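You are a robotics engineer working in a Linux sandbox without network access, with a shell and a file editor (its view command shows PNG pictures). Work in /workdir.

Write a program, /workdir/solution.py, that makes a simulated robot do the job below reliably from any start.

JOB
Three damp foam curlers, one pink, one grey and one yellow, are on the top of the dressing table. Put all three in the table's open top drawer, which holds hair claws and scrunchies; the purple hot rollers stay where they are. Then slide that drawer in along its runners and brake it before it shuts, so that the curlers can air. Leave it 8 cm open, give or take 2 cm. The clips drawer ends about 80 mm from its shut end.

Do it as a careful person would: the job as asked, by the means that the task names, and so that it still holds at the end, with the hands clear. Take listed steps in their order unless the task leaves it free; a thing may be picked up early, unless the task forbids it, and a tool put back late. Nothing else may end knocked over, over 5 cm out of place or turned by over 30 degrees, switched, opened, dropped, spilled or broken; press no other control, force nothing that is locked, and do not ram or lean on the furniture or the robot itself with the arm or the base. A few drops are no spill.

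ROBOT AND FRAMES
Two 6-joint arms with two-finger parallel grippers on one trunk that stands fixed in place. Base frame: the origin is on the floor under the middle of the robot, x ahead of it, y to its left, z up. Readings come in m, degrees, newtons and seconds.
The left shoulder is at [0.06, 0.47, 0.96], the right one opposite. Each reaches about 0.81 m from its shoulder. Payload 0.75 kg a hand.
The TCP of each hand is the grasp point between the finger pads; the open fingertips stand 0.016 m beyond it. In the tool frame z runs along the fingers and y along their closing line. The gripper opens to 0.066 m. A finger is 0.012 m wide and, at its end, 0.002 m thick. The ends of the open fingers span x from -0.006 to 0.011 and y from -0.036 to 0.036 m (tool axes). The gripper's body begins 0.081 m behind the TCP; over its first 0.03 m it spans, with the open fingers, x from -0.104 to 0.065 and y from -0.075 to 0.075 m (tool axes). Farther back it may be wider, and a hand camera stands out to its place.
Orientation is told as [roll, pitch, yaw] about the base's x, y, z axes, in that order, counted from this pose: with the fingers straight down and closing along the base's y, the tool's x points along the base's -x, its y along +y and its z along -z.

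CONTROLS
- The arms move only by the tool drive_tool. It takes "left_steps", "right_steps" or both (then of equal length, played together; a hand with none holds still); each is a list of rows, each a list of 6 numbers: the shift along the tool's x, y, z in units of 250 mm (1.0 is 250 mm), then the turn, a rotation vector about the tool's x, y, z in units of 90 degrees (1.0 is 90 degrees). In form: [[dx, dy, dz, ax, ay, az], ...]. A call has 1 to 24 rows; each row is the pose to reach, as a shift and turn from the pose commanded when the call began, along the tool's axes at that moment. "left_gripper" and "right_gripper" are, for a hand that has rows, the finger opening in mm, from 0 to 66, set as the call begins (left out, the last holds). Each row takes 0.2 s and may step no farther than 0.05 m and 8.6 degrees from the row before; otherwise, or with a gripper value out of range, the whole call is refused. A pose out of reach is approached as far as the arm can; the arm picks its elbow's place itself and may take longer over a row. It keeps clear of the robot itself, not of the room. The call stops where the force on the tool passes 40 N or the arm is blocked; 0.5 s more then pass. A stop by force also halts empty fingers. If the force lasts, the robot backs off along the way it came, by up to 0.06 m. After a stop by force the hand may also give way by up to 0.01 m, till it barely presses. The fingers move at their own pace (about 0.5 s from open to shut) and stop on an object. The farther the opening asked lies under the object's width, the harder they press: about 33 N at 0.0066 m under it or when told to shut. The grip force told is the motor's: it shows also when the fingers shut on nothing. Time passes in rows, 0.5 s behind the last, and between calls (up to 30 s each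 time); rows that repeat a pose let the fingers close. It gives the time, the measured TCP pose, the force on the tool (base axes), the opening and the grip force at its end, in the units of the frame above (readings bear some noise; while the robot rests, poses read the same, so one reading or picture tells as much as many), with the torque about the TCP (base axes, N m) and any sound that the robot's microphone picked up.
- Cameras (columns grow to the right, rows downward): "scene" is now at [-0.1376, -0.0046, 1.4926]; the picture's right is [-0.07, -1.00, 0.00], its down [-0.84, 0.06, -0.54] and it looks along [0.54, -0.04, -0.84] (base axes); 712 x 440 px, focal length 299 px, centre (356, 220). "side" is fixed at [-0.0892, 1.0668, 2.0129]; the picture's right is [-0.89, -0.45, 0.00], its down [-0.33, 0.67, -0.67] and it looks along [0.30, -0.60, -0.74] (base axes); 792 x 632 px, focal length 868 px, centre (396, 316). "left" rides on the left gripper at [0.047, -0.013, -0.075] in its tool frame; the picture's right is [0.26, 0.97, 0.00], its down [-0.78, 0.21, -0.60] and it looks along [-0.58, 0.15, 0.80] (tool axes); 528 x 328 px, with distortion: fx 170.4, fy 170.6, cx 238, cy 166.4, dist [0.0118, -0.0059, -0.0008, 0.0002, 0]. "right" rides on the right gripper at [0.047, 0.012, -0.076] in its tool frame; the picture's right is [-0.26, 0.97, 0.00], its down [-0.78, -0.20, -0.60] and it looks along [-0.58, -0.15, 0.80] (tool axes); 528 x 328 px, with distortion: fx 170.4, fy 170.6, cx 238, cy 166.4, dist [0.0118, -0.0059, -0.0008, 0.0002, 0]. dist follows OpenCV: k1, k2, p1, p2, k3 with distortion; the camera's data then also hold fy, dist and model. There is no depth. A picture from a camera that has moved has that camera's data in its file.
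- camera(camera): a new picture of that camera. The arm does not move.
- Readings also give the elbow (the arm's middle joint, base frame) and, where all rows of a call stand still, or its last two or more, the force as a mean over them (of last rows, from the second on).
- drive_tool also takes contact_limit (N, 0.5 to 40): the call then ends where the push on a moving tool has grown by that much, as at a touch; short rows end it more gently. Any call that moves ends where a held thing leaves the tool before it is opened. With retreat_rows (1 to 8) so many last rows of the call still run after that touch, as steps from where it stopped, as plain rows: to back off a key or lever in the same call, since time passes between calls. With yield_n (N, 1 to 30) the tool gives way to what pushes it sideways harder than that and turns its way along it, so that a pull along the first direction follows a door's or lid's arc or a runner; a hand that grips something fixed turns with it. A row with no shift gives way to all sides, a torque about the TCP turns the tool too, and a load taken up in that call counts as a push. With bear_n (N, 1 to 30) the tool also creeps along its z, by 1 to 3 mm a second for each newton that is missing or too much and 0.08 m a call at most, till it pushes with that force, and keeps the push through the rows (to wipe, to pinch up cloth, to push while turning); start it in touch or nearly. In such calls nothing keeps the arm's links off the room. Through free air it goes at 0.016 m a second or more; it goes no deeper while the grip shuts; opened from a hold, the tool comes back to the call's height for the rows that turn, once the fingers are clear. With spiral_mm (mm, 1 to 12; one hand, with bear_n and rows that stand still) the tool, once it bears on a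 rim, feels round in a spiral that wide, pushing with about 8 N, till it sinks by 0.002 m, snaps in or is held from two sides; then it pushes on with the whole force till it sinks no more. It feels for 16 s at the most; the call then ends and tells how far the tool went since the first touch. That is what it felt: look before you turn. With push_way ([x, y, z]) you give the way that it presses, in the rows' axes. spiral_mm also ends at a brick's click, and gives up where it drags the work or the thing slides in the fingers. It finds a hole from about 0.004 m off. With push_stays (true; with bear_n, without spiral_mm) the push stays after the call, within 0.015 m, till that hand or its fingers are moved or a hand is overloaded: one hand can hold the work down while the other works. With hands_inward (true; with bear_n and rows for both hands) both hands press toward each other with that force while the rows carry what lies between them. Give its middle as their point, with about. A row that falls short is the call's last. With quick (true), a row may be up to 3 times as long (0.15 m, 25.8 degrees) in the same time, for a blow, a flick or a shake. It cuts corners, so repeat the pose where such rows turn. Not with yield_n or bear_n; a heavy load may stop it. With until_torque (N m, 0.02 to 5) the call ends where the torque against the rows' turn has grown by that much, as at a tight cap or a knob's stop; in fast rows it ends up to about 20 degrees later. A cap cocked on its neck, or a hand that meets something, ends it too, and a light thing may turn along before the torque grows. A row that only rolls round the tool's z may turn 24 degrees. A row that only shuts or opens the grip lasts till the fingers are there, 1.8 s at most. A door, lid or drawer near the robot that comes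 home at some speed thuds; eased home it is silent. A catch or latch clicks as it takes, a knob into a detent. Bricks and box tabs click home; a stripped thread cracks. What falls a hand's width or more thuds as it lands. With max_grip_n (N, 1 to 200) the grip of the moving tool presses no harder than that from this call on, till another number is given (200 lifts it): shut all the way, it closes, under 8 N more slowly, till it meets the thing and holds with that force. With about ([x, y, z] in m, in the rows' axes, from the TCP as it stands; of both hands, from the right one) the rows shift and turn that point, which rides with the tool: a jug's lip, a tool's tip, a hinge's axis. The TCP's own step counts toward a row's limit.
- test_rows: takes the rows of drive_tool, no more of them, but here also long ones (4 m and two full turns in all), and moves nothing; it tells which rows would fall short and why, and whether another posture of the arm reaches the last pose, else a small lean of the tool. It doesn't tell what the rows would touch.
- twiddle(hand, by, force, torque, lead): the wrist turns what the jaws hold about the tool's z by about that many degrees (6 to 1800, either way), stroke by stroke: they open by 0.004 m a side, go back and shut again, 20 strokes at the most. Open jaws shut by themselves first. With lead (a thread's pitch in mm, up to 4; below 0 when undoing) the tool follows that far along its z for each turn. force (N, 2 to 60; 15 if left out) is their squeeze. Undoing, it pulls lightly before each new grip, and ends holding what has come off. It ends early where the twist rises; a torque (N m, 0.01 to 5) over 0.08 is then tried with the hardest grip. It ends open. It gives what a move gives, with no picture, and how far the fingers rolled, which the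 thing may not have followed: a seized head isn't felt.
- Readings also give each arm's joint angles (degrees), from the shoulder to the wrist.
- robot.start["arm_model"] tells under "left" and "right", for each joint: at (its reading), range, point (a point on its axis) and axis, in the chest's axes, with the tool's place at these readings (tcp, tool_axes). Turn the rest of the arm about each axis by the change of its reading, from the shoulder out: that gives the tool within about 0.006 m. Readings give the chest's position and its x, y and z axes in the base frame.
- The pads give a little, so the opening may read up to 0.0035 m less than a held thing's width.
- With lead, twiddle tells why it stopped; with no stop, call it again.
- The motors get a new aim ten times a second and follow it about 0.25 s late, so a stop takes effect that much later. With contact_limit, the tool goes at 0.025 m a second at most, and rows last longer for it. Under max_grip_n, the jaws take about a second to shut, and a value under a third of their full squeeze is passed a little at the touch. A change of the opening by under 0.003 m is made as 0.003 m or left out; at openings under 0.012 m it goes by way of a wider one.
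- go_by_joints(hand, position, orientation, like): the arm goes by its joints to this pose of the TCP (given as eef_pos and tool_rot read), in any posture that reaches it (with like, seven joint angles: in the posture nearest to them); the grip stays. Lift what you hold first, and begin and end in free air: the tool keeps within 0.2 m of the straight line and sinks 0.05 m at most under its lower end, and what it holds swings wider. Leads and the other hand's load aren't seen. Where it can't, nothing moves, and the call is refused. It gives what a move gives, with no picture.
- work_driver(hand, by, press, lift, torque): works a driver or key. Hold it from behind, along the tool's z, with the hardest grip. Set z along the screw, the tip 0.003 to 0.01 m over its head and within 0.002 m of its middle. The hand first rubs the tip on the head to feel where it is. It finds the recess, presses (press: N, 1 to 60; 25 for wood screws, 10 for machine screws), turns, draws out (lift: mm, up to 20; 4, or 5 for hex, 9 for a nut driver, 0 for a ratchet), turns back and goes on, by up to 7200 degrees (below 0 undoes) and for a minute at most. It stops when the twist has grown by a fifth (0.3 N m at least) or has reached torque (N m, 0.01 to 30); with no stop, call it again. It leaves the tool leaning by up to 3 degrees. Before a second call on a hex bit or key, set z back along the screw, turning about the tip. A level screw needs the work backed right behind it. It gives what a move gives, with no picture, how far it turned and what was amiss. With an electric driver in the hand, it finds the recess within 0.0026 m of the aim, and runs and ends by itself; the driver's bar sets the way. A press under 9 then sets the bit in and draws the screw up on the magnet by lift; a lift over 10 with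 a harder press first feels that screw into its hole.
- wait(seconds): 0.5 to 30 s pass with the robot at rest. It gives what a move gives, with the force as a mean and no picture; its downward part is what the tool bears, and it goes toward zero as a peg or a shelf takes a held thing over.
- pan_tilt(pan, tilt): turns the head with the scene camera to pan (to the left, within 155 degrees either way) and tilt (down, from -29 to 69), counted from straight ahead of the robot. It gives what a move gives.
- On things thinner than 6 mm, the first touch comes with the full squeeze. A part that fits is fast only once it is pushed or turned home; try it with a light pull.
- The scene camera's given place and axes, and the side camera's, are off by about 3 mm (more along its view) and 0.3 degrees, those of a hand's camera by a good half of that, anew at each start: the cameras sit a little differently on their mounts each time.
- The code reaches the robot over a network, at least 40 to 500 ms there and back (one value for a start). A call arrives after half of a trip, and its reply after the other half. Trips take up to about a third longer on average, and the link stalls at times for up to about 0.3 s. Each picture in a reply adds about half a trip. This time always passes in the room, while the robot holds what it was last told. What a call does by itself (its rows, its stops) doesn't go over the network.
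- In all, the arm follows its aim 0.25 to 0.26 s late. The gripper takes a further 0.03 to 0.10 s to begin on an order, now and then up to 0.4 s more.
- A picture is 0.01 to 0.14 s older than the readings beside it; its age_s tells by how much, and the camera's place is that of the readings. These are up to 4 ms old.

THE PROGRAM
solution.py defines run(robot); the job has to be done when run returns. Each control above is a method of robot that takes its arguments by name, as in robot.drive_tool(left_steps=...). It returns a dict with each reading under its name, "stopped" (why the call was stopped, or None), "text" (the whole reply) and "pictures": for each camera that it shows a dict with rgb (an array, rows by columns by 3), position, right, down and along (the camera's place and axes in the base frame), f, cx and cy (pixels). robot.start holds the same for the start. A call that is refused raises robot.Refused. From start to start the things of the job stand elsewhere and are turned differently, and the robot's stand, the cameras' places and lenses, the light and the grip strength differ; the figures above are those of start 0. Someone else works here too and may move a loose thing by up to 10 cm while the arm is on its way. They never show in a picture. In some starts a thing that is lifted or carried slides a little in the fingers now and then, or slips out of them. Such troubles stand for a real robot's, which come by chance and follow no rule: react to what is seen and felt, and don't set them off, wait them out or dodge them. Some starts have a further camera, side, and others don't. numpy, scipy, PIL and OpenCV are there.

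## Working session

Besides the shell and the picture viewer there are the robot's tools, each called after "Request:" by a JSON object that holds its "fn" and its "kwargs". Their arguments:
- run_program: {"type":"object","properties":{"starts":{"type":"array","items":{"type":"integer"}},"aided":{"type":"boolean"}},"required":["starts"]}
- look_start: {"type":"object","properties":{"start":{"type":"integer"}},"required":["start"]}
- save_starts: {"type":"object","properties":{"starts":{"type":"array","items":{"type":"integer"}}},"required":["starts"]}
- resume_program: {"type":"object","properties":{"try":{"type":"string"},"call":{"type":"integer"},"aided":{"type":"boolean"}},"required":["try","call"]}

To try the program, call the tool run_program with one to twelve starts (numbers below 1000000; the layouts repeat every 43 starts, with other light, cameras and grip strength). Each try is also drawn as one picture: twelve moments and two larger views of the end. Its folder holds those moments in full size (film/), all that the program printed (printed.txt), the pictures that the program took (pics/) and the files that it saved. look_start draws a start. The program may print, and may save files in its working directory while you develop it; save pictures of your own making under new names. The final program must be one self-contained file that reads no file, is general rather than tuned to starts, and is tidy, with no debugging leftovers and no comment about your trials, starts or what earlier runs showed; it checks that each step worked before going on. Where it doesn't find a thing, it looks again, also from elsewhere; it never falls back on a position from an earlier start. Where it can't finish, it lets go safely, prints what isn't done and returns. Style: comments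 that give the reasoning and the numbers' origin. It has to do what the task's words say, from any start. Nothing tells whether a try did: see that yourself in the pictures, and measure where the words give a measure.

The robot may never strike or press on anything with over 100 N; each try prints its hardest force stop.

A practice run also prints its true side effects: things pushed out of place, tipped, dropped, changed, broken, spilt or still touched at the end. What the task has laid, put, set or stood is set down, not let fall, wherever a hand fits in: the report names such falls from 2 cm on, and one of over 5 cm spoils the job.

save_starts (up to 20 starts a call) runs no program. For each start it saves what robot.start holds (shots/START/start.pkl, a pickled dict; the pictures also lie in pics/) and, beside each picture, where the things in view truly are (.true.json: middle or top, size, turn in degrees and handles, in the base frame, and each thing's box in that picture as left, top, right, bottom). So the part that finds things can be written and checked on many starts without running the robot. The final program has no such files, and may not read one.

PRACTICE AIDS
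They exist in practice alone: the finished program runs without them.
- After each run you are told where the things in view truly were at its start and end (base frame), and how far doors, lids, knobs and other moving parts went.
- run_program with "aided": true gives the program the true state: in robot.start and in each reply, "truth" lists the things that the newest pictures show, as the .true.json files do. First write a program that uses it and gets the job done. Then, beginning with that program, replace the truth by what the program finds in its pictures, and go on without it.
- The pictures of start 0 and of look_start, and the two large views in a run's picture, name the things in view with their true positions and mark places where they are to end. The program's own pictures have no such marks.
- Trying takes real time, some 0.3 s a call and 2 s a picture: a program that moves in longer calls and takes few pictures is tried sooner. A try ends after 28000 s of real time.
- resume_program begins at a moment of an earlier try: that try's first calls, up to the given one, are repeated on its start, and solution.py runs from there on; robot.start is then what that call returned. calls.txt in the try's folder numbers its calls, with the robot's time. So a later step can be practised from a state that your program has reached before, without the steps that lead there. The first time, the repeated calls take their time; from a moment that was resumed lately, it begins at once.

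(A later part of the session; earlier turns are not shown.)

```bash
cd /workdir/dev; cat core.py
```

```text
"""Put three foam curlers into the dressing table's open drawer, then slide the
drawer in until it stands 8 cm open.

The head camera finds the drawer, the curlers and the free room round them. The
arms are soft and read a few degrees wrong, so each grip is aimed with that
hand's own camera. Where the arm that reaches a curler cannot reach the drawer's
free floor, it passes the curler to the other hand above the drawer.
"""
from collections import namedtuple
from itertools import product

import cv2
import numpy as np
from scipy.ndimage import binary_dilation, binary_fill_holes, gaussian_filter1d, map_coordinates
from scipy.optimize import least_squares
from scipy.spatial.transform import Rotation

# Sizes of the furniture and the curlers (m), measured in calibrated pictures.
TOP_Z = 0.860       # the table's top
LIP_Z = 0.835       # the lower edge of that top
FRONT_Z = 0.823     # the upper edge of the drawer's front
FRONT_THICKNESS = 0.019
SETBACK = 0.031     # shut, the front's inner face lies this far in under the top
WALL_Z = 0.775      # the upper edge of the drawer's wooden box
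WALL_HALF = 0.207   # half of that box's outer width
FLOOR_Z = 0.665     # the drawer's floor
RADIUS, LENGTH = 0.0165, 0.062

WANTED_OPENING, OPENING_TOLERANCE = 0.08, 0.02  # the task's figures

# Hues (degrees) once the marble is balanced to white. The ranges end short of
# the hot rollers (302), the hair dryer (10) and the drawer's wood (36). Beside
# the warm marble the grey curler looks bluish.
HUES = {"pink": (319, 359), "grey": (186, 216), "yellow": (44, 66)}

# The arms, from the robot's description and its arm model (m).
SHOULDER = {"left": np.array([0.06, 0.47, 0.96]), "right": np.array([0.06, -0.47, 0.96])}
UPPER_ARM, FOREARM, HAND = 0.306, 0.300, 0.200
WIDE = 0.066        # the gripper's full opening
PAD = np.array([0.002, 0.0, 0.0])  # the middle of the pads' width, from the TCP

# The hand as spheres (x, y, z, radius) in the tool frame, after its stated spans
# and its outline. A finger's y counts from its pad.
FINGER = np.array([[0.002, 0.001, 0.011, 0.006], [0.002, 0.003, 0.000, 0.009],
                   [0.002, 0.007, -0.018, 0.013], [0.002, 0.012, -0.040, 0.020],
                   [0.002, 0.020, -0.065, 0.025], [-0.005, 0.018, -0.090, 0.028]])
BODY = np.array([[-0.005, 0.02, -0.105, 0.033], [-0.005, -0.02, -0.105, 0.033],
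                 [-0.010, 0.00, -0.145, 0.040], [0.000, 0.00, -0.190, 0.040],
                 [0.049, 0.01, -0.078, 0.017], [0.049, -0.01, -0.078, 0.017],
                 [-0.060, 0.00, -0.125, 0.020], [-0.095, 0.00, -0.110, 0.028]])

GRIP_N = 10         # squashes the foam by a third: a firm hold on a few grams
GRIP_INSET = 0.015  # the TCP's way in from a curler's end: each hand gets one half
CARRY_Z = 1.02      # a carried curler then clears the things on the top (0.075 m tall)
# Leaning this far toward the robot, the gripper's body is in the middle of the
# drawer's mouth while the curler is over floor that the head camera can see. A
# curler rights itself from twice that: atan(2 RADIUS / LENGTH) is 28 degrees.
LEAN = 13

UP = np.array([0.0, 0.0, 1.0])
TOOL_Y = np.array([0.0, 1.0, 0.0])


class Mishap(Exception):
    """A step did not work out."""


# ------------------------------------------------------------------ geometry

def unit(vector):
    return vector / np.linalg.norm(vector)


def turn(axis, degrees):
    return Rotation.from_rotvec(np.radians(degrees) * axis).as_matrix()


def heading_of(vector):
    return np.degrees(np.arctan2(vector[1], vector[0]))


def aim(heading, pitch, roll=0):
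    """Tool axes (columns) for fingers raised by `pitch` from straight down toward
    `heading`. Unrolled, they close along a level line."""
    return Rotation.from_euler("ZYZ", [heading, 180 - pitch, roll], degrees=True).as_matrix()


def frame_about(axis, side):
    """Axes (columns) whose z is `axis` and whose y lies nearest to `side`."""
    z = unit(axis)
    x = unit(np.cross(side, z))
    return np.column_stack([x, np.cross(z, x), z])


def grid(*axes):
    return np.stack(np.meshgrid(*axes, indexing="ij"), -1)


class Table:
    """The table's frame: u runs from the top's front edge toward the wall, v from the
    drawer's middle to the left, and z is the base's."""

    def __init__(self, x, y, heading, opening):
        self.origin = np.array([x, y, 0.0])
        self.heading = heading
        self.axes = turn(UP, heading).T
        self.inward, self.leftward = self.axes[:2]
        self.opening = opening

    @property
    def gap(self):
        """The clear width between the drawer's front and the top's edge."""
        return self.opening - SETBACK

    def to_base(self, uvz):
        return np.asarray(uvz) @ self.axes + self.origin

    def from_base(self, points):
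        return (points - self.origin) @ self.axes.T


class Curler:
    """A tube along its frame's z. A grip squashes it to `width` along the frame's y."""

    CIRCLE = np.array([(np.cos(a), np.sin(a)) for a in np.radians(np.arange(0, 360, 12))])

    def __init__(self, colour, centre, frame, width=2 * RADIUS):
        self.colour, self.centre, self.frame, self.width = colour, centre, frame, width
        self.match = 0.0  # its overlap (0 to 1) with the patch that it was fitted to

    @property
    def axis(self):
        return self.frame[:, 2]

    @property
    def upright(self):
        return abs(self.axis[2]) > 0.7

    def into(self, position, axes):
        """The same curler in the frame of a tool with that pose."""
        return Curler(self.colour, (self.centre - position) @ axes, axes.T @ self.frame)

    def distance(self, points):
        local = (points - self.centre) @ self.frame
        beside = np.hypot(local[:, 0], local[:, 1]) - RADIUS
        beyond = abs(local[:, 2]) - LENGTH / 2
        return np.hypot(np.maximum(beside, 0), np.maximum(beyond, 0))

    def rims(self):
        ring = self.CIRCLE * [RADIUS, self.width / 2] @ self.frame[:, :2].T
        return self.centre + np.vstack([ring + self.axis * LENGTH / 2,
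                                        ring - self.axis * LENGTH / 2])

    def outline(self, view):
        points = view.project(self.rims())
        return points[cv2.convexHull(np.float32(points), returnPoints=False)[:, 0]]

    def silhouette(self, view):
        corners = np.int32(np.clip(self.outline(view), -2000, 2000) * 16)
        return cv2.fillConvexPoly(np.zeros(view.hue.shape, np.uint8), corners, 1, shift=4) > 0


# -------------------------------------------------------------------- seeing

class View:
    """A picture with its camera's geometry."""

    def __init__(self, picture, white=None):
        self.rgb = cv2.GaussianBlur(np.float32(picture["rgb"]), (0, 0), 0.8)
        self.origin = np.array(picture["position"], float)
        self.axes = np.array([picture[key] for key in ("right", "down", "along")], float)
        self.focal = np.array([picture["f"], picture.get("fy", picture["f"])])
        # The given centre counts from the first pixel's corner, arrays from its middle.
        self.middle = np.array([picture["cx"], picture["cy"]]) - 0.5
        self.dist = picture.get("dist", np.zeros(5))
        self.balance(self.guess_white() if white is None else white)

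    def guess_white(self):
        """The room is warm in colour, so the pixels with most blue are its white ones."""
        pixels = self.rgb[::3, ::3].reshape(-1, 3)
        return np.median(pixels[pixels[:, 2] >= np.percentile(pixels[:, 2], 88)], 0)

    def marble_white(self, table):
        """The colour of the lit half of the top, or None if little of it shows."""
        points = grid(np.arange(0.02, 0.35, 0.01), np.arange(-0.4, 0.6, 0.01), [TOP_Z])
        points = table.to_base(points.reshape(-1, 3))
        colours = np.column_stack([self.sample(self.rgb[..., k], points) for k in range(3)])
        colours = colours[colours[:, 2] > 60]  # the black arms and fingers are darker
        if len(colours) < 200:
            return None
        return np.median(colours[colours[:, 2] >= np.median(colours[:, 2])], 0)

    def balance(self, white):
        colour = np.float32(self.rgb / white)
        self.blue = colour[..., 2]  # the channel in which wood and white differ most
        self.hue, self.saturation, self.value = cv2.split(cv2.cvtColor(colour, cv2.COLOR_RGB2HSV))
        self.chroma = self.saturation * self.value

    def pixel_size(self, points):
        return np.maximum((points - self.origin) @ self.axes[2], 1e-3) / self.focal[0]

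    def project(self, points):
        local = (points - self.origin) @ self.axes.T
        x, y = np.moveaxis(local[..., :2] / np.maximum(local[..., 2:], 1e-3), -1, 0)
        k1, k2, p1, p2, k3 = self.dist
        r2 = np.minimum(x * x + y * y, 4.0)  # the lens model holds only inside the picture
        gain = 1 + k1 * r2 + k2 * r2 ** 2 + k3 * r2 ** 3 + 2 * (p1 * y + p2 * x) * (r2 < 4)
        return self.middle + self.focal * np.stack([x * gain + p2 * r2, y * gain + p1 * r2], -1)

    def on_level(self, pixels, z):
        """Where the pixels' rays meet a level, leaving out the lens's slight distortion."""
        rays = (pixels - self.middle) / self.focal @ self.axes[:2] + self.axes[2]
        return self.origin + rays * (z - self.origin[2]) / np.minimum(rays[..., 2:], -1e-3)

    def all_on_level(self, z):
        return self.on_level(np.moveaxis(np.indices(self.hue.shape)[::-1], 0, -1), z)

    def sample(self, image, points, outside=0.0):
        """The values of a one-channel image where the given points show in it."""
        pixels = self.project(points)
        return map_coordinates(np.float32(image), [pixels[..., 1], pixels[..., 0]],
                               order=1, cval=outside)

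    def foam(self, colour):
        """Pixels of a curler's colour. Its saturation is 0.25 or more, that of marble
        and paint under 0.1; the limit on chroma keeps the grain of black things out."""
        low, high = HUES[colour]
        return ((self.hue > low) & (self.hue < high) & (self.saturation > 0.16)
                & (self.chroma > 0.05))

    def wood(self):
        """0 to 1: how much a pixel is like the drawer's wood (saturation 0.35 to 0.5)."""
        return np.clip((self.saturation - 0.1) / 0.2, 0, 1) * (abs(self.hue - 36) < 16)


def edge_offsets(view, image, points, across, reach):
    """For each point, the offset along `across` at which the image rises most steeply,
    and that slope as a rise over 8 mm."""
    steps = np.arange(-reach, reach, 0.0005)
    profiles = view.sample(image, points[:, None] + steps[:, None] * across, np.nan)
    rise = 16 * np.nan_to_num(gaussian_filter1d(profiles, 4, axis=1, order=1))
    return steps[rise.argmax(1)], rise.max(1)


def rough_table(view):
    """Search plan views for the open drawer: a wooden strip of the drawer's width
    between two white ones, the drawer's front and the table's top."""
    cell = 0.006
    steps = np.arange(-0.66, 0.66, cell)  # round a point 0.5 m ahead: all that the arms reach
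    plan = grid(steps, steps, [(LIP_Z + FRONT_Z) / 2])[:, :, 0]
    images = view.wood(), np.clip(view.blue / 0.8, 0, 1) * (view.saturation < 0.18)
    half = int(0.18 / cell)  # the box lies lower than this level, so it shows narrower
    best_score, best = 0.3, None  # a drawer in full view scores about 0.75
    for heading in range(-60, 61, 3):
        frame = Table(0.5, 0.0, heading, 0.0)
        wood, pale = (view.sample(image, frame.to_base(plan)) for image in images)
        # At the strip's right end the wood gives way to the white cabinet.
        end = np.roll(wood, half - 2, 1) * np.roll(1 - wood, half + 3, 1)
        wood, pale = (cv2.blur(image, (2 * half + 1, 3)) for image in (wood, pale))
        near = np.roll(pale, 2, 0) * np.roll(wood, -2, 0)
        far = np.roll(pale, -2, 0) * np.roll(wood, 2, 0)
        total = np.cumsum(wood * end, 0)
        for gap in range(12, 60):  # from 0.07 m to the end of the runners
            score = np.sqrt(abs(near[:-gap] * far[gap:])) * (total[gap:] - total[:-gap]) / gap
            if score.max() > best_score:
                i, j = np.unravel_index(score.argmax(), score.shape)
                x, y, _ = frame.to_base([steps[i + gap], steps[j], 0])
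                best_score, best = score.max(), Table(x, y, heading, gap * cell + SETBACK)
    return best


def find_table(view):
    """The table's frame and the drawer's opening, fitted to the top's edge, the drawer's
    front and its right wall; None if they do not show."""
    table = rough_table(view)
    if table is None:
        return None
    along = np.linspace(-0.18, 0.18, 37)
    for reach in (0.024, 0.012):
        wall = grid(np.linspace(0.055 - table.gap, 0.01, 15), [-WALL_HALF], [WALL_Z])
        edges = [  # points, the way across the edge, the image, whether it moves with the drawer
            (grid([0], along, [LIP_Z]), (1, 0), view.blue, 0),
            (grid([-table.gap], along, [FRONT_Z]), (-1, 0), view.blue, 1),
            (wall, (0, 1), view.wood(), 0)]
        rows, offsets = [], []
        for points, (du, dv), image, moves in edges:
            points = points.reshape(-1, 3)
            offset, rise = edge_offsets(view, image, table.to_base(points),
                                        du * table.inward + dv * table.leftward, reach)
            clear = rise > 0.12
            if clear.mean() < 0.5:
                return None
            rows += [(du, dv, dv * u - du * v, moves) for u, v, _ in points[clear]]
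            offsets += list(offset[clear])
        fit = least_squares(lambda x, a, b: a @ x - b, np.zeros(4), loss="soft_l1",
                            f_scale=0.001, args=(np.array(rows), np.array(offsets)))
        x, y, _ = table.to_base([*fit.x[:2], 0])
        table = Table(x, y, table.heading + np.degrees(fit.x[2]), table.opening + fit.x[3])
    return table if np.mean(abs(fit.fun) < 0.003) > 0.7 else None  # 0.003 m is one pixel


def find_opening(view, table):
    """The opening of a drawer that was last seen as in `table` and may have gone in by
    some centimetres since; None if its front is hidden."""
    along = np.linspace(-0.19, 0.19, 39)
    edges = []
    for u, z, way, reach in ((0.0, LIP_Z, 1, 0.02), (0.025 - table.gap, FRONT_Z, -1, 0.04)):
        points = table.to_base(grid([u], along, [z]).reshape(-1, 3))
        offset, rise = edge_offsets(view, view.blue, points, way * table.inward, reach)
        # The hand hides a part and adds edges of its own: go by the largest group in line.
        in_line = (abs(offset[:, None] - offset) < 0.003) & (rise > 0.12)
        group = in_line[in_line.sum(1).argmax()]
        if group.mean() < 0.35:
            return None
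        edges.append(u + way * np.median(offset[group]))
    return edges[0] - edges[1] + SETBACK


def patches(view, colour):
    """The connected patches of a curler's colour, with the tube's dark hole filled."""
    square = np.ones((3, 3))
    mask = cv2.morphologyEx(np.uint8(view.foam(colour)), cv2.MORPH_CLOSE, square)
< truncated lines 324-798 >
...           if grasp := plan_grasp(arm, curler, others, self.top):
                grasps.append(grasp)
        if not grasps:
            raise Mishap("no curler on the top is within reach")
        return max(grasps, key=lambda grasp: grasp.score
                   - 0.02 * np.linalg.norm(grasp.curler.centre - grasp.arm.shoulder))

    def approach(self):
        """Hover before a curler. Plan anew if the hand's camera shows that any was moved."""
        for _ in range(4):
            grasp = self.choose_grasp()
            arm = grasp.arm
            self.other(arm).park()
            arm.move(hover_point(arm, pick_point(grasp.curler, grasp.axes), grasp.axes), grasp.axes)
            view = self.look(arm.side)
            changed = False
            for colour, known in list(self.waiting.items()):
                seen = find_resting(view, colour, TOP_Z, self.on_top, self.HAND_SLACK)
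                wanted = known is grasp.curler
                if wanted and seen is None:
                    raise Mishap(f"the {colour} curler is no longer where it was seen")
                if wanted or (seen and seen.match > 0.88):
                    # The two cameras disagree by up to 0.02 m on a curler that has stayed.
                    moved = (np.linalg.norm(seen.centre - known.centre) > 0.025
                             or abs(seen.axis @ known.axis) < 0.95)
                    changed |= moved
                    if wanted or moved:
                        self.waiting[colour] = seen
            curler = self.waiting[grasp.curler.colour]
            if not changed and arm.spare_reach(pick_point(curler, grasp.axes), grasp.axes) >= 0:
                return grasp._replace(curler=curler)
        raise Mishap("the curlers do not stay put")

    def close_in(self, arm, curler, axes, point_on, doubt):
        """Bring the open fingers round a curler by the hand's own camera, and shut them.
        The arm's errors cancel as the curler comes between the pads."""
        # The pads are 0.017 m wide, the fingers have 0.009 m or more to spare on each
        # side, and a grip 0.004 m short still holds.
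        tolerance = np.array([0.003, 0.005, 0.004])
        for back in (0.05, 0, 0, 0, 0):
            goal = point_on(curler, axes) - back * axes[:, 2]
            arm.settle(goal, axes, 1.5 * tolerance if back else 0.7 * tolerance, step=0.02)
            seen = find_near(self.look(arm.side), curler, doubt)
            if seen is None or np.linalg.norm(seen.centre - curler.centre) > 0.025:
                raise Mishap(f"the {curler.colour} curler is not before the {arm.side} hand")
            curler = seen
            miss = abs((point_on(curler, axes) - arm.position) @ axes)
            if np.all(miss < tolerance):
                break
        if np.any(miss > 2 * tolerance):
            raise Mishap(f"the {arm.side} hand does not get round the {curler.colour} curler")
        arm.grip(pointing_from(curler, axes))

    def pick(self):
        """Take a curler and lift it. Returns the arm and its pose at the grip."""
        arm, curler, axes, opening, _ = self.approach()
        hover = hover_point(arm, pick_point(curler, axes), axes)
        if abs(arm.opening - opening) > 0.003:
            arm.release(opening)
        doubt = (0.015, 0.015, 0.007, 4, 4) if curler.upright else (0.015, 0.007, 0.015, 4, 15)
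        try:
            self.close_in(arm, curler, axes, pick_point, doubt)
            origin = arm.position, axes
            # Straight up at first; the joints' friction swallows 0.02 m of this.
            arm.move(arm.position + 0.055 * UP - 0.015 * axes[:, 2], axes, step=0.02)
            arm.move(hover, axes)
        except Mishap:
            if not arm.held:
                arm.release(opening)
                arm.move(hover, axes)
            raise
        return arm, origin

    # ---- passing it to the other hand

    def other(self, arm):
        return self.arms[arm is self.arms[0]]

    def berth(self, arm, holds=None):
        holds = holds or [(tilt, arm.held) for tilt in range(-35, 41, 5)]
        return plan_berth(arm, holds, self.table, self.floor, self.stowed.values())

    def bring_over_drawer(self, arm, position, axes):
        """Carry along the top as far as the drawer, not across the open floor."""
        u, v, _ = self.table.from_base(arm.position)
        if abs(v) > WALL_HALF:
            corner = self.table.to_base([min(u, 0.03), np.sign(v) * (WALL_HALF - 0.03), CARRY_Z])
            for pitch in (35, 45, 55, 65):
                raised = aim(heading_of(corner - arm.shoulder), pitch)
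                if arm.spare_reach(corner, raised) > 0:
                    arm.move(corner, raised)
                    break
        arm.move(position, axes)

    def hand_over(self, giver, tilt):
        """Pass the curler on above the drawer. The giver rolls over so that the free end
        points at the taker, whose fingers close crosswise to the giver's and so cannot
        meet them. The taker grips askew by the tilt that it will need in the drawer."""
        taker, side = self.other(giver), giver.outward
        # Midway between the shoulders, as far as that is well over the drawer.
        line = self.table.to_base(grid([-self.table.gap / 2], np.linspace(-0.08, 0.08, 9), [1.0]))
        place = min(line.reshape(-1, 3), key=lambda point: abs(point[1]))
        slant = np.degrees(np.arctan2(giver.held.axis[0], giver.held.axis[2]))
        # The hands share the slant so that neither wrist comes near to straight. A curler
        # that was taken lying points up from the fingers already and needs no roll.
        pitch = 90 - 0.4 * abs(slant)
        turns = [aim(-90 * side, 45)]
        turns += [aim(-90 * side, pitch, -roll * side) for roll in ((90, 180) if slant > 0 else (0,))]
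        self.bring_over_drawer(giver, place, turns[0])
        done = 1
        try:
            for axes in turns[1:]:
                giver.move(place, axes)
                done += 1
            self.take_from(giver, taker, tilt)
        finally:
            # Back the way it turned: the wrist's roll ends at 175 degrees.
            for axes in reversed(turns[:min(done, len(turns) - 1)]):
                giver.move(place + [0, 0.17 * side, 0.05], axes)
        return taker

    def take_from(self, giver, taker, tilt):
        doubt = (0.015, 0.015, 0.015, 6, 12)
        for tries_left in (2, 1, 0):
            if taker.opening < WIDE - 0.003:
                taker.release()
            curler = giver.load()
            for back in (0.11, 0.09):
                # The camera's side of the hand faces the robot, clear of the table.
                closing = np.cross(curler.axis, [1.0, 0.0, 0.0])
                axes = frame_about(-curler.axis, closing) @ turn(TOOL_Y, -tilt)
                ready = grip_point(pointing_from(curler, axes), axes) - back * axes[:, 2]
                taker.move(ready, axes)
                giver.check_hold()
                curler = find_near(self.look(taker.side), curler, doubt) or curler
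            try:
                self.close_in(taker, pointing_from(curler, axes), axes, grip_point, doubt)
                break
            except Mishap:
                taker.release()
                taker.move(ready, axes)
                giver.check_hold()
                if not tries_left:
                    raise
        away = giver.position - 0.07 * giver.load().axis
        giver.release()
        giver.move(away, step=0.02)
        taker.check_hold()

    # ---- setting it down

    def lower(self, arm, position, axes):
        """Go down till the held curler bears on what lies under it, which it should with
        the TCP at `position`. Returns whether it got there."""
        for _ in range(6):
            touched = arm.move(position - 0.006 * UP, axes, step=0.007, touch=5)
            # Friction that changes its way in a joint feels like a touch, so a touch
            # counts only within the arm's error of the expected height.
            if arm.position[2] - position[2] < (0.006 if touched else -0.002):
                return True
        return arm.position[2] - position[2] < 0.012

    def stow(self, arm):
        """Set the held curler on the drawer's floor and take the hand out."""
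        colour = arm.held.colour
        for shift in (0.0, -0.012, 0.012):  # if the hand meets the drawer's mouth, try beside it
            for again in (False, True):
                berth = self.berth(arm)
                if berth is None:
                    raise Mishap(f"the {arm.side} hand does not reach the drawer's floor")
                position, axes = berth.position + shift * self.table.inward, berth.axes
                above = np.append(position[:2], TOP_Z + 0.07)
                if again:
                    arm.move(above, axes)
                    continue
                self.bring_over_drawer(arm, hover_point(arm, above, axes), axes)
                # It may have slid in the fingers on the way.
                seen = find_near(self.look(arm.side), arm.load(), (0.008, 0.001, 0.012, 2, 10))
                if seen and seen.match > 0.87:
                    arm.held = seen.into(arm.position, arm.axes)
            # Correct the aim while only the fingers are in the mouth, then feel the way.
            arm.settle(np.append(position[:2], FRONT_Z + 0.01), axes, 0.005)
            for _ in range(3):
                if not arm.move(position + 0.03 * UP, axes, step=0.01, touch=12):
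                    break
            if arm.position[2] - position[2] < 0.045 and self.lower(arm, position, axes):
                self.stowed[colour] = arm.load()
                arm.release(0.048)  # wider open, the gripper would fill the drawer's mouth
                arm.move(arm.position + 0.07 * UP, axes, step=0.012)
                arm.move(above, axes)
                return
            arm.move(above, axes, step=0.02)
        raise Mishap("the hand does not get down into the drawer")

    def put_back(self, arm, position, axes):
        """Set a curler that cannot be stowed down where it was taken."""
        hover = hover_point(arm, position, axes)
        arm.move(hover, axes)
        arm.move(position + 0.03 * UP, axes)
        self.lower(arm, position, axes)
        arm.release(0.052)
        arm.move(hover, axes)

    def fetch_one(self):
        arm, origin = self.pick()
        try:
            own = self.berth(arm)
            if own is None or own.room < 0.008:
                holds = [(tilt, upright_hold(tilt)) for tilt in (10, 15, 20, 25)]
                passed = self.berth(self.other(arm), holds)
                if passed and (own is None or passed.room > own.room):
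                    self.stow(self.hand_over(arm, passed.tilt))
                    return
            self.stow(arm)
        except Mishap:
            if arm.held:
                self.put_back(arm, *origin)
            raise

    def stow_curlers(self):
        """Three rounds do it; the others are for curlers that were moved or have slipped."""
        for _ in range(9):
            self.survey()
            if not self.waiting:
                return
            try:
                self.fetch_one()
            except Mishap as mishap:
                print(f"Looking again: {mishap}.")
                if any(arm.held for arm in self.arms):
                    raise
        self.survey()

    # ---- the drawer

    def measure_opening(self):
        for v in (None, -0.15, 0.3):
            if v is not None:
                self.face(self.table.to_base([0.0, v, TOP_Z]))
            opening = find_opening(self.look("scene"), self.table)
            if opening is not None:
                self.table.opening = opening
                return opening
        raise Mishap("the drawer's front does not show")

    def slide_drawer(self):
        """Slide the drawer in with shut fingertips on its front, in ever shorter and slower
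        strokes, measuring after each, so that it comes to rest at the wanted opening."""
        table = self.table
        # The fingers taper by 11 degrees: raised by more, they touch with their tips.
        axes = aim(table.heading, 20)
        z = FRONT_Z - 0.012
        u = -table.gap - FRONT_THICKNESS - 0.035
        travel = table.opening - WANTED_OPENING + 0.035
        choices = [(arm, v) for v in (0, -0.05, 0.05, -0.1, 0.1) for arm in reversed(self.arms)
                   if min(arm.spare_reach(table.to_base(place), axes) for place in
                          ([u, v, TOP_Z + 0.07], [u, v, z], [u + travel, v, z])) > 0.03]
        if not choices:
            raise Mishap("no hand reaches the drawer's front")
        arm, v = choices[0]
        arm.set_fingers(0)
        arm.move(table.to_base([u, v, TOP_Z + 0.07]), axes)
        arm.settle(table.to_base([u, v, FRONT_Z + 0.04]), axes, 0.005)
        arm.settle(table.to_base([u, v, z]), axes, 0.005, step=0.01)
        try:
            for _ in range(25):
                rest = self.measure_opening() - WANTED_OPENING
                if rest < 0.003:
                    break
                stroke = np.clip(0.6 * rest, 0.005, 0.035)
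                goal = table.to_base([table.from_base(arm.position)[0] + stroke, v, z])
                arm.move(goal, axes, step=min(0.006, stroke / 2), touch=40)
        finally:
            arm.move(arm.position - 0.045 * table.inward, axes, step=0.015)
            arm.park()

    def do(self):
        self.locate_table()
        self.stow_curlers()
        if self.waiting:
            raise Mishap("not all curlers could be taken from the top")
        for _ in range(3):
            self.slide_drawer()
            if self.measure_opening() < WANTED_OPENING + OPENING_TOLERANCE / 2:
                break

    def let_go(self):
        """Set down what a hand still holds on whatever is under it, and clear the hands."""
        for arm in self.arms:
            try:
                if arm.held:
                    self.lower(arm, np.append(arm.position[:2], FLOOR_Z + LENGTH), arm.axes)
                    arm.release(0.048)
                arm.park()
            except (Mishap, self.robot.Refused) as mishap:
                print(f"The {arm.side} hand is not clear: {mishap}.")

    def report(self):
        undone = [f"the {colour} curler is not seen in the drawer"
                  for colour in HUES if colour not in self.stowed]
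        if self.table is None or abs(self.table.opening - WANTED_OPENING) > OPENING_TOLERANCE:
            undone.append("the drawer does not stand 8 cm open")
        if undone:
            print("Not done: " + "; ".join(undone) + ".")
        else:
            print(f"Done: the curlers are in the drawer, {1000 * self.table.opening:.0f} mm open.")


def run(robot):
    job = Job(robot)
    try:
        job.do()
    except (Mishap, robot.Refused) as mishap:
        print(f"Giving up: {mishap}.")
        job.let_go()
    job.report()
```

```bash
cd /workdir/dev; cat dbg.py; cat build.sh; cat common.py; cat t5.py; cat mont.py; ls /workdir/runs
```

```text
# ======== debug wrapper
import pickle, sys, time as _time
np.set_printoptions(precision=1, suppress=True, linewidth=250)
_run = run; _LOG = []; _TXT = []; _S = {}
def _p(*a): _TXT.append(' '.join(str(x) for x in a))
def _who():
    f = sys._getframe(2); n = []
    while f and len(n) < 2:
        if f.f_code.co_name not in ('move', '_move', 'w', '_look'): n.append(f.f_code.co_name)
        f = f.f_back
    return '<'.join(n)
class _R:
    def __init__(s, r): s.r = r
    def __getattr__(s, k): return getattr(s.r, k)
    def camera(s, camera):
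        d = s.r.camera(camera=camera); j = _S['job']
        _LOG.append({**{k: v for k, v in j.readings.items() if k not in ('arm_model', 'truth')}, **d, 'white': j.whites.get(camera), 'tag': _who()})
        _S['truth'] = d.get('truth'); _p(f'  [pic {len(_LOG)-1} {camera}]', [t['now'] for t in d.get('truth', []) if t['name'] == 'clips drawer' and 'now' in t and t['now'] != .21] or '')
        return d
_i = Job.__init__
def _init(s, r): _i(s, r); _S['job'] = s
Job.__init__ = _init
_m = Arm.move
def _move(s, position, axes=None, step=0.04, touch=None):
    a = s.axes if axes is None else axes
    try: return _m(s, position, axes, step, touch)
    finally:
        r = s.readings; t = _S['job'].table
        _p(r['t'], s.side[0], _who(), 'at', np.int32((t.from_base(s.position) if t else s.position) * 1000), 'err', (s.position - position) @ a * 1000, '%.0fdeg' % np.degrees(Rotation.from_matrix(s.axes @ a.T).magnitude()), 'F', np.int32(r[s.side + '_ft_force']), 'op', s.opening, 'q', np.int32(r[s.side + '_joint angles'])[[0, 1, 3, 4, 5, 6]], (r['stopped'] or '')[:110])
Arm.move = _move
_f = Arm.set_fingers
def _sf(s, *a, **k):
    _f(s, *a, **k); r = s.readings; _p(r['t'], s.side[0], 'fingers', a, r['left_opening'], r['right_opening'], r[s.side + '_grip_force'], r['stopped'] or '')
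Arm.set_fingers = _sf
_d = Arm.drive
def _drv(s, *a, **k):
    o = _d(s, *a, **k)
    for l in s.readings['text'].split('\n'):
        if 'sound' in l or 'heard' in l or 'thud' in l: _p('   SOUND', l)
    return o
Arm.drive = _drv
def _desc(c):
    if c is None: return None
    j = _S['job']; s = f'{c.colour} {j.table.from_base(c.centre)*1000} tilt {np.degrees(np.arccos(min(1,abs(c.axis[2])))):.0f} m {c.match:.2f}'
    cam = list(_LOG[-1]['pictures'])[0]
    for a in j.arms:
        if a.side == cam:
            h = pointing_from(c, a.axes).into(a.position, a.axes); s += f' tool {h.centre*1000} {np.degrees(np.arctan2(h.axis[:2], h.axis[2]))}'
    T = [t for t in _S.get('truth') or [] if t['name'] == 'foam curler']
    if T:
        t = min(T, key=lambda t: np.linalg.norm(t['centre'] - c.centre)); s += f" vs true {(c.centre-t['centre'])*1000} tilt {t['tilt']}"
    return s
def _wrap(name, show):
    f = globals()[name]
    def w(*a, **k):
        t0 = _time.time(); o = f(*a, **k); _p('    ', name, show(o, a), '(%.1fs)' % (_time.time() - t0) if _time.time() - t0 > 1 else '')
        if name == 'find_near': _LOG[-1]['guess'] = (a[1].__dict__, a[2])
        return o
    globals()[name] = w
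_wrap('find_resting', lambda o, a: _desc(o) or f'{a[1]} {a[2]} None')
_wrap('find_near', lambda o, a: _desc(o))
_wrap('find_table', lambda o, a: o and (o.origin[:2] * 1000, round(float(o.heading), 1), round(float(o.opening), 4)))
_wrap('find_opening', lambda o, a: o and round(o, 4))
_wrap('plan_grasp', lambda o, a: o and f'{o.arm.side} {o.curler.colour} pitch {np.degrees(np.arccos(-o.axes[2,2])):.0f} swing {heading_of(o.axes[:,2])-heading_of(o.curler.centre-o.arm.shoulder):.0f} open {o.opening} score {o.score*1000:.1f}')
_wrap('plan_berth', lambda o, a: o and f'{a[0].side} {a[2].from_base(o.position)*1000} tilt {o.tilt} room {o.room*1000:.1f}')
def run(robot):
    try: _run(_R(robot))
    finally:
        for d in _LOG:
            for p in d['pictures'].values(): p['rgb'] = cv2.imencode('.png', p['rgb'])[1]
        pickle.dump(_LOG, open('log.pkl', 'wb')); open('trace.txt', 'w').write('\n'.join(_TXT) + '\n')
#!/bin/bash
cd /workdir/dev; if [ "$1" = final ]; then cp core.py ../solution.py; else cat core.py dbg.py $1 > ../solution.py; fi; python3 -m py_compile ../solution.py && echo built
import pickle, json, glob, os, numpy as np
def load(s):
    d=pickle.load(open(f'/workdir/shots/{s}/start.pkl','rb'))
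    th={}
    for f in glob.glob(f'/workdir/shots/{s}/pics/*.true.json'):
        for t in json.load(open(f))['things']:
            key=(t['name'],tuple(t.get('centre',t.get('top'))))
            th[key]=t
    return d,list(th.values())
def starts():
    return sorted(int(x) for x in os.listdir('/workdir/shots'))
def frame(th):
    """origin: handle at start (z=0); u: into table; v: left"""
    h=[t for t in th if t['name']=='clips drawer' and 'handles' in t][0]
    tp=[t for t in th if t['name']=='clips drawer' and 'top' in t][0]
    o=np.array(h['handles'][0]); u=np.array(tp['top'])-o; u[2]=0; u/=np.linalg.norm(u); o[2]=0
    return o,np.array([u,[-u[1],u[0],0],[0,0,1]])
import cv2
def proj(p,P):
    P=np.asarray(P,float); d=P-p['position']
    z=d@p['along']; x=d@p['right']/z; y=d@p['down']/z
    if 'dist' in p:
        k1,k2,p1,p2,k3=p['dist']; r=x*x+y*y; g=1+k1*r+k2*r*r+k3*r**3
        x,y=x*g+2*p1*x*y+p2*(r+2*x*x), y*g+p1*(r+2*y*y)+2*p2*x*y
    return np.stack([p['cx']+p['f']*x,p['cy']+p.get('fy',p['f'])*y],-1)
def samp(im,uv):
    return cv2.remap(im,uv[...,0].astype('f4'),uv[...,1].astype('f4'),cv2.INTER_LINEAR)
def runlog(r):
    f=glob.glob(f'/workdir/runs/{int(r):03d}_*/log.pkl')[0]; L=pickle.load(open(f,'rb'))
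    for d in L:
        d['cam'],d['p']=list(d['pictures'].items())[0]
        if d['p']['rgb'].ndim<3: d['p']['rgb']=cv2.imdecode(d['p']['rgb'],1)
    return L
# offline: plans from the start pictures
from common import *
from core import *
import time
np.set_printoptions(precision=0,suppress=True,linewidth=200)
class R: pass
for s in starts():
    d,th=load(s); r=R(); r.start=d; j=Job(r); v=View(d['pictures']['scene']); j.table=t=find_table(v); v.balance(v.marble_white(t)); t0=time.time()
    C=[np.array(x['centre']) for x in th if x['name']=='foam curler']; out=''
    for col in HUES:
        c=find_resting(v,col,TOP_Z,j.on_top,j.HEAD_SLACK)
        if c: j.waiting[col]=c; out+=' %s%s e%.0f m%.2f'%(col[0],'' if c.upright else 'LYING',min(np.linalg.norm(c.centre-x) for x in C)*1000,c.match)
    t1=time.time(); j.top=top_clutter(v,t,j.waiting.values()); j.floor=drawer_clutter(v,t)
    if j.waiting: g=j.choose_grasp(); out+=' | %s p%.0f s%.0f'%(g.arm.side[0],np.degrees(np.arccos(-g.axes[2,2])),g.score*1000)
    t2=time.time(); a=j.arms[0]; a.held=upright_hold(30)
    for b in (j.berth(a),j.berth(j.arms[1],[(k,upright_hold(k)) for k in (10,15,20,25)])): out+=' | '+('-' if b is None else 'v%.0f t%d r%.0f'%(t.from_base(b.position)[1]*1000,b.tilt,b.room*1000))
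    print(s,out,'%.1f %.1f %.1f'%(t1-t0,t2-t1,time.time()-t2) if s<3 else '')
import cv2, numpy as np
def mont(ims, cols, path, labels=None, scale=1):
    ims=[cv2.resize(i,None,fx=scale,fy=scale,interpolation=cv2.INTER_CUBIC if scale>1 else cv2.INTER_AREA) if scale!=1 else i.copy() for i in ims]
    h=max(i.shape[0] for i in ims); w=max(i.shape[1] for i in ims)
    rows=(len(ims)+cols-1)//cols
    out=np.zeros((rows*h,cols*w,3),np.uint8)
    for k,i in enumerate(ims):
        if i.ndim==2: i=np.dstack([i]*3)
        i=np.ascontiguousarray(i)
        if labels: cv2.putText(i,str(labels[k]),(4,16),0,0.55,(0,255,0),1)
        out[k//cols*h:k//cols*h+i.shape[0],k%cols*w:k%cols*w+i.shape[1]]=i
    cv2.imwrite(path,out[...,::-1])
003_start0
004_start0
```

```bash
cd /workdir/dev; sed -n 318,580p core.py
```

```text
def patches(view, colour):
    """The connected patches of a curler's colour, with the tube's dark hole filled."""
    square = np.ones((3, 3))
    mask = cv2.morphologyEx(np.uint8(view.foam(colour)), cv2.MORPH_CLOSE, square)
    mask = cv2.morphologyEx(np.uint8(binary_fill_holes(mask)), cv2.MORPH_OPEN, square)
    count, labels, stats, _ = cv2.connectedComponentsWithStats(mask)
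    return [labels == k for k in range(1, count) if stats[k, cv2.CC_STAT_AREA] >= 30]


def outside_by(outline, points):
    """Signed distances (pixels) of points from a convex outline."""
    sides = np.roll(outline, -1, 0) - outline
    normals = sides[:, ::-1] * [1, -1] / (np.linalg.norm(sides, axis=1, keepdims=True) + 1e-9)
    return (points @ normals.T - (outline * normals).sum(1)).max(1)


def fit_curler(view, patch, guess, doubt):
    """Move the guess till its outline lies on the patch's border. `doubt` is how far the
    guess may be off: along its x, y and z (m) and about its x and y (degrees)."""
    # Black fingers, the other curlers and the picture's frame may hide a part. A border
    # against them tells little more than that the curler reaches at least so far.
    cover = (view.value < 0.33) & (view.chroma < 0.05)
    for colour in HUES.keys() - {guess.colour}:
        cover |= view.foam(colour) & (view.chroma > 0.12)
    cover[[0, -1]] = cover[:, [0, -1]] = True
    cover &= ~patch
    border = np.vstack([np.argwhere(patch[1:] != patch[:-1]) + [0.5, 0],
                        np.argwhere(patch[:, 1:] != patch[:, :-1]) + [0, 0.5]])
    hidden = binary_dilation(cover, iterations=3)[tuple(np.int32(border).T)]
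    weight = np.sqrt(40 / len(border))  # neighbours err together: count 40 free points

    def moved(x):
        x = x * doubt
        tilt = Rotation.from_rotvec([*x[3:], 0], degrees=True).as_matrix()
        return Curler(guess.colour, guess.centre + guess.frame @ x[:3], guess.frame @ tilt,
                      guess.width)

    def misfit(x, stray):
        # Blur carries the colour about 0.7 pixels past the true outline.
        miss = outside_by(moved(x).outline(view), border[:, ::-1]) - 0.7
        miss = np.where(hidden & (miss < 0), 0.3 * miss, miss)
        return np.append(weight * miss / (1 + (miss / stray) ** 2) ** 0.42, x)

    x = np.zeros(5)
    for stray in (5.0, 1.2):  # pixels from which on a border point loses its say
        x = least_squares(misfit, x, args=(stray,), max_nfev=25, ftol=1e-4).x
    curler = moved(x)
    shape = curler.silhouette(view) & ~cover
    curler.match = (shape & patch).sum() / (shape | patch).sum()
    return curler


def hole_darkness(view, curler):
    """0 to 1: how much darker the middle of the near end is than the rim round it."""
    toward = np.sign(curler.axis @ (view.origin - curler.centre))
    end = curler.centre + curler.axis * toward * LENGTH / 2
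    ring = Curler.CIRCLE @ curler.frame[:, :2].T * RADIUS
    hole, rim = (view.sample(view.value, end + ring * share).mean() for share in (0.3, 0.85))
    return np.clip(1 - hole / max(rim, 0.01), 0, 1)


def find_resting(view, colour, level, region, slack):
    """The curler of that colour that stands or lies on a level, at a place for which
    `region` holds, or None. `slack` is the camera's error in height (m) and in tilt."""
    height, tilt = slack
    best_score, best = 0.0, None
    for patch in patches(view, colour):
        pixel = np.argwhere(patch).mean(0)[::-1]
        centre = view.on_level(pixel, level + LENGTH / 2)
        # A side view has 2 RADIUS LENGTH; an end view or a half hidden one has less, and
        # wide lenses stretch what lies near their edge.
        size = patch.sum() * view.pixel_size(centre) ** 2 / (2 * RADIUS * LENGTH)
        if not (region(centre) and 0.25 < size < 4):
            continue
        fits = [fit_curler(view, patch, Curler(colour, centre, np.eye(3)),
                           (0.03, 0.03, height, tilt, tilt))]
        for heading in (0, 60, 120):
            lying = Curler(colour, view.on_level(pixel, level + RADIUS),
                           frame_about(turn(UP, heading)[:, 0], UP))
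            fits.append(fit_curler(view, patch, lying, (0.03, height, 0.03, tilt, 60)))
        for curler in fits:
            # Standing, or lying along the view, it has much the same outline: the place
            # of the hole decides, and in doubt it still stands.
            score = curler.match + 0.4 * hole_darkness(view, curler) + 0.04 * curler.upright
            if curler.match > 0.65 and score > best_score:
                best_score, best = score, curler
    return best


def find_near(view, guess, doubt):
    """The curler where it shows about as guessed, or None."""
    shape = binary_dilation(guess.silhouette(view), iterations=20)
    least = 0.3 * guess.silhouette(view).sum()
    fits = [fit_curler(view, patch, guess, doubt) for patch in patches(view, guess.colour)
            if patch.sum() > least and (patch & shape).any()]
    return max((fit for fit in fits if fit.match > 0.75), key=lambda fit: fit.match, default=None)


class Clutter:
    """The room that is left by the things which stand on a level, from one view."""

    def __init__(self, view, taken, level):
        self.view, self.level = view, level
        taken = cv2.medianBlur(np.uint8(taken), 3)
        self.pixels = cv2.distanceTransform(1 - taken, cv2.DIST_L2, 5)

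    def room(self, points):
        """Things rise from the level, so a point is as free as the freest point that
        shows on the plumb line under it."""
        line = np.repeat(points[:, None], 5, 1)
        line[..., 2] = np.linspace(self.level, points[:, 2], 5).T
        return (self.view.sample(self.pixels, line, 10) * self.view.pixel_size(line)).max(1)


def top_clutter(view, table, curlers):
    """All on the top that is coloured or dark, but for the curlers, whose shape is known."""
    taken = (view.saturation > 0.14) | (view.value < 0.45)
    taken &= table.from_base(view.all_on_level(TOP_Z))[..., 0] > 0
    for curler in curlers:
        taken &= ~binary_dilation(curler.silhouette(view), iterations=3)
    return Clutter(view, taken, TOP_Z)


def drawer_clutter(view, table):
    """All that shows through the drawer's mouth and is not its wood."""
    u = table.from_base(view.all_on_level(FRONT_Z))[..., 0]
    taken = (abs(view.hue - 35) > 9) | (view.saturation < 0.22) | (view.value < 0.15)
    return Clutter(view, taken & (u > 0.006 - table.gap) & (u < 0), FLOOR_Z)


# -------------------------------------------------------------------- moving

class Arm:
    """One arm, with the curler that it holds (in the tool frame), if any."""

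    def __init__(self, robot, readings, side):
        self.robot, self.readings, self.side = robot, readings, side
        self.shoulder = SHOULDER[side]
        self.outward = np.sign(self.shoulder[1])
        self.held = None

    @property
    def position(self):
        return np.array(self.readings[self.side + "_eef_pos"])

    @property
    def axes(self):
        angles = self.readings[self.side + "_tool_rot"]
        return Rotation.from_euler("xyz", angles, degrees=True).as_matrix() @ aim(0, 0)

    @property
    def opening(self):
        return self.readings[self.side + "_opening"]

    def spare_reach(self, position, axes):
        """How much farther out the wrist could be; negative if the pose is not to be had."""
        wrist = position - HAND * axes[:, 2] - self.shoulder
        span = np.linalg.norm(wrist)
        spare = UPPER_ARM + FOREARM - 0.008 - span  # a straight arm could not correct itself
        if spare < 0 or np.hypot(*wrist[:2]) < 0.06:
            return -1.0
        rise = np.arcsin(wrist[2] / span)
        bend = np.arccos(span / (UPPER_ARM + FOREARM))  # the two links are nearly alike
        forearm = aim(heading_of(wrist), 90 + np.degrees(rise - bend))[:, 2]
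        flex = np.degrees(np.arccos(np.clip(forearm @ axes[:, 2], -1, 1)))
        # The shoulder's range ends with the upper arm 9 degrees above level and the
        # wrist's at 126; near a straight wrist the forearm would spin.
        return spare if np.degrees(rise + bend) > 12 and 15 < flex < 120 else -1.0

    def drive(self, rows, **options):
        self.readings.update(self.robot.drive_tool(**{self.side + "_steps": rows}, **options))
        return self.readings["stopped"]

    def move(self, position, axes=None, step=0.04, touch=None):
        """Go straight to a pose, by `step` a row at most. With `touch` (N) the move may
        end at a contact, and tells whether it did.

        The rows are reckoned from the measured pose but added to the commanded one,
        so the command keeps the lead that the soft joints need."""
        axes = self.axes if axes is None else axes
        shift = (position - self.position) @ self.axes
        twist = Rotation.from_matrix(self.axes.T @ axes).as_rotvec(degrees=True)
        # Easing in and out makes the middle rows 1.3 times as long as the mean.
        count = int(1.3 * max(np.linalg.norm(shift) / step, np.linalg.norm(twist) / 8.3)) + 1
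        if count > 24:
            halfway = self.axes @ Rotation.from_rotvec(twist / 2, degrees=True).as_matrix()
            return (self.move((self.position + position) / 2, halfway, step, touch)
                    or self.move(position, axes, step, touch))
        time = np.arange(1, count + 1) / count
        share = time - 0.3 * np.sin(2 * np.pi * time) / (2 * np.pi)
        rows = np.outer(share, np.append(shift / 0.25, twist / 90)).tolist()
        stopped = self.drive(rows, **({"contact_limit": touch} if touch else {}))
        self.check_hold()
        if stopped and not touch:
            raise Mishap(f"the {self.side} arm was {stopped}")
        return bool(stopped)

    def settle(self, position, axes, tolerance, step=0.04):
        """Move, then feed the remaining error back till the joints' friction gives way."""
        for _ in range(6):
            self.move(position, axes, step)
            if np.all(abs((position - self.position) @ axes) < tolerance):
                break

    def set_fingers(self, opening, rows=1):
        self.drive([[0.0] * 6] * rows, max_grip_n=GRIP_N,
                   **{self.side + "_gripper": round(1000 * opening)})

    def grip(self, curler):
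        """Shut the fingers on a curler; its axis is to point to the end that stays free."""
        self.set_fingers(0, rows=8)  # the foam goes on yielding for a second
        held = curler.into(self.position, self.axes)
        flat = [1, 0, 1]  # the pads bring it into their middle plane
        self.held = Curler(held.colour, held.centre * flat, frame_about(held.axis * flat, TOOL_Y))
        self.check_hold()

    def release(self, opening=WIDE):
        self.held = None
        self.set_fingers(opening)

    def check_hold(self):
        # On a curler the fingers stop about 0.02 m apart; empty, they shut.
        if self.held and self.opening < 0.008:
            colour, self.held = self.held.colour, None
            raise Mishap(f"the {colour} curler is not in the {self.side} hand")

    def load(self):
        """The held curler in the base frame. The pads give by about 0.002 m."""
        return Curler(self.held.colour, self.position + self.axes @ self.held.centre,
                      self.axes @ self.held.frame, self.opening + 0.002)

    def park(self):
        """Draw the hand in, high before its shoulder, where it hides nothing of the work."""
        place = self.shoulder + [0.24, 0.03 * self.outward, 0.17]
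        if np.linalg.norm(place - self.position) < 0.03:
            return
        if self.position[2] < TOP_Z + 0.06:  # first up, out of the drawer or from among things
            self.move(np.append(self.position[:2], max(TOP_Z + 0.07, self.position[2] + 0.05)))
        self.move(place, aim(0, 0))


# ------------------------------------------------------------------ planning

Grasp = namedtuple("Grasp", "arm curler axes opening score")
Berth = namedtuple("Berth", "position axes tilt room score")


def grip_point(curler, axes):
    """The TCP's place for a grip on the half that the curler's axis points away from."""
    return curler.centre - curler.axis * (LENGTH / 2 - GRIP_INSET) - axes @ PAD


def pointing_from(curler, axes):
    """The same curler, with its axis pointing away from a hand that has those axes."""
    flip = 1 if curler.axis @ axes[:, 2] > 0 else -1
    return Curler(curler.colour, curler.centre, curler.frame * [flip, 1, flip], curler.width)


def pick_point(curler, axes):
    """The grip point on the table. The fingertips reach as far past the TCP as a lying
    curler's axis is high, so there they stay 0.006 m short."""
    point = grip_point(pointing_from(curler, axes), axes)
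```

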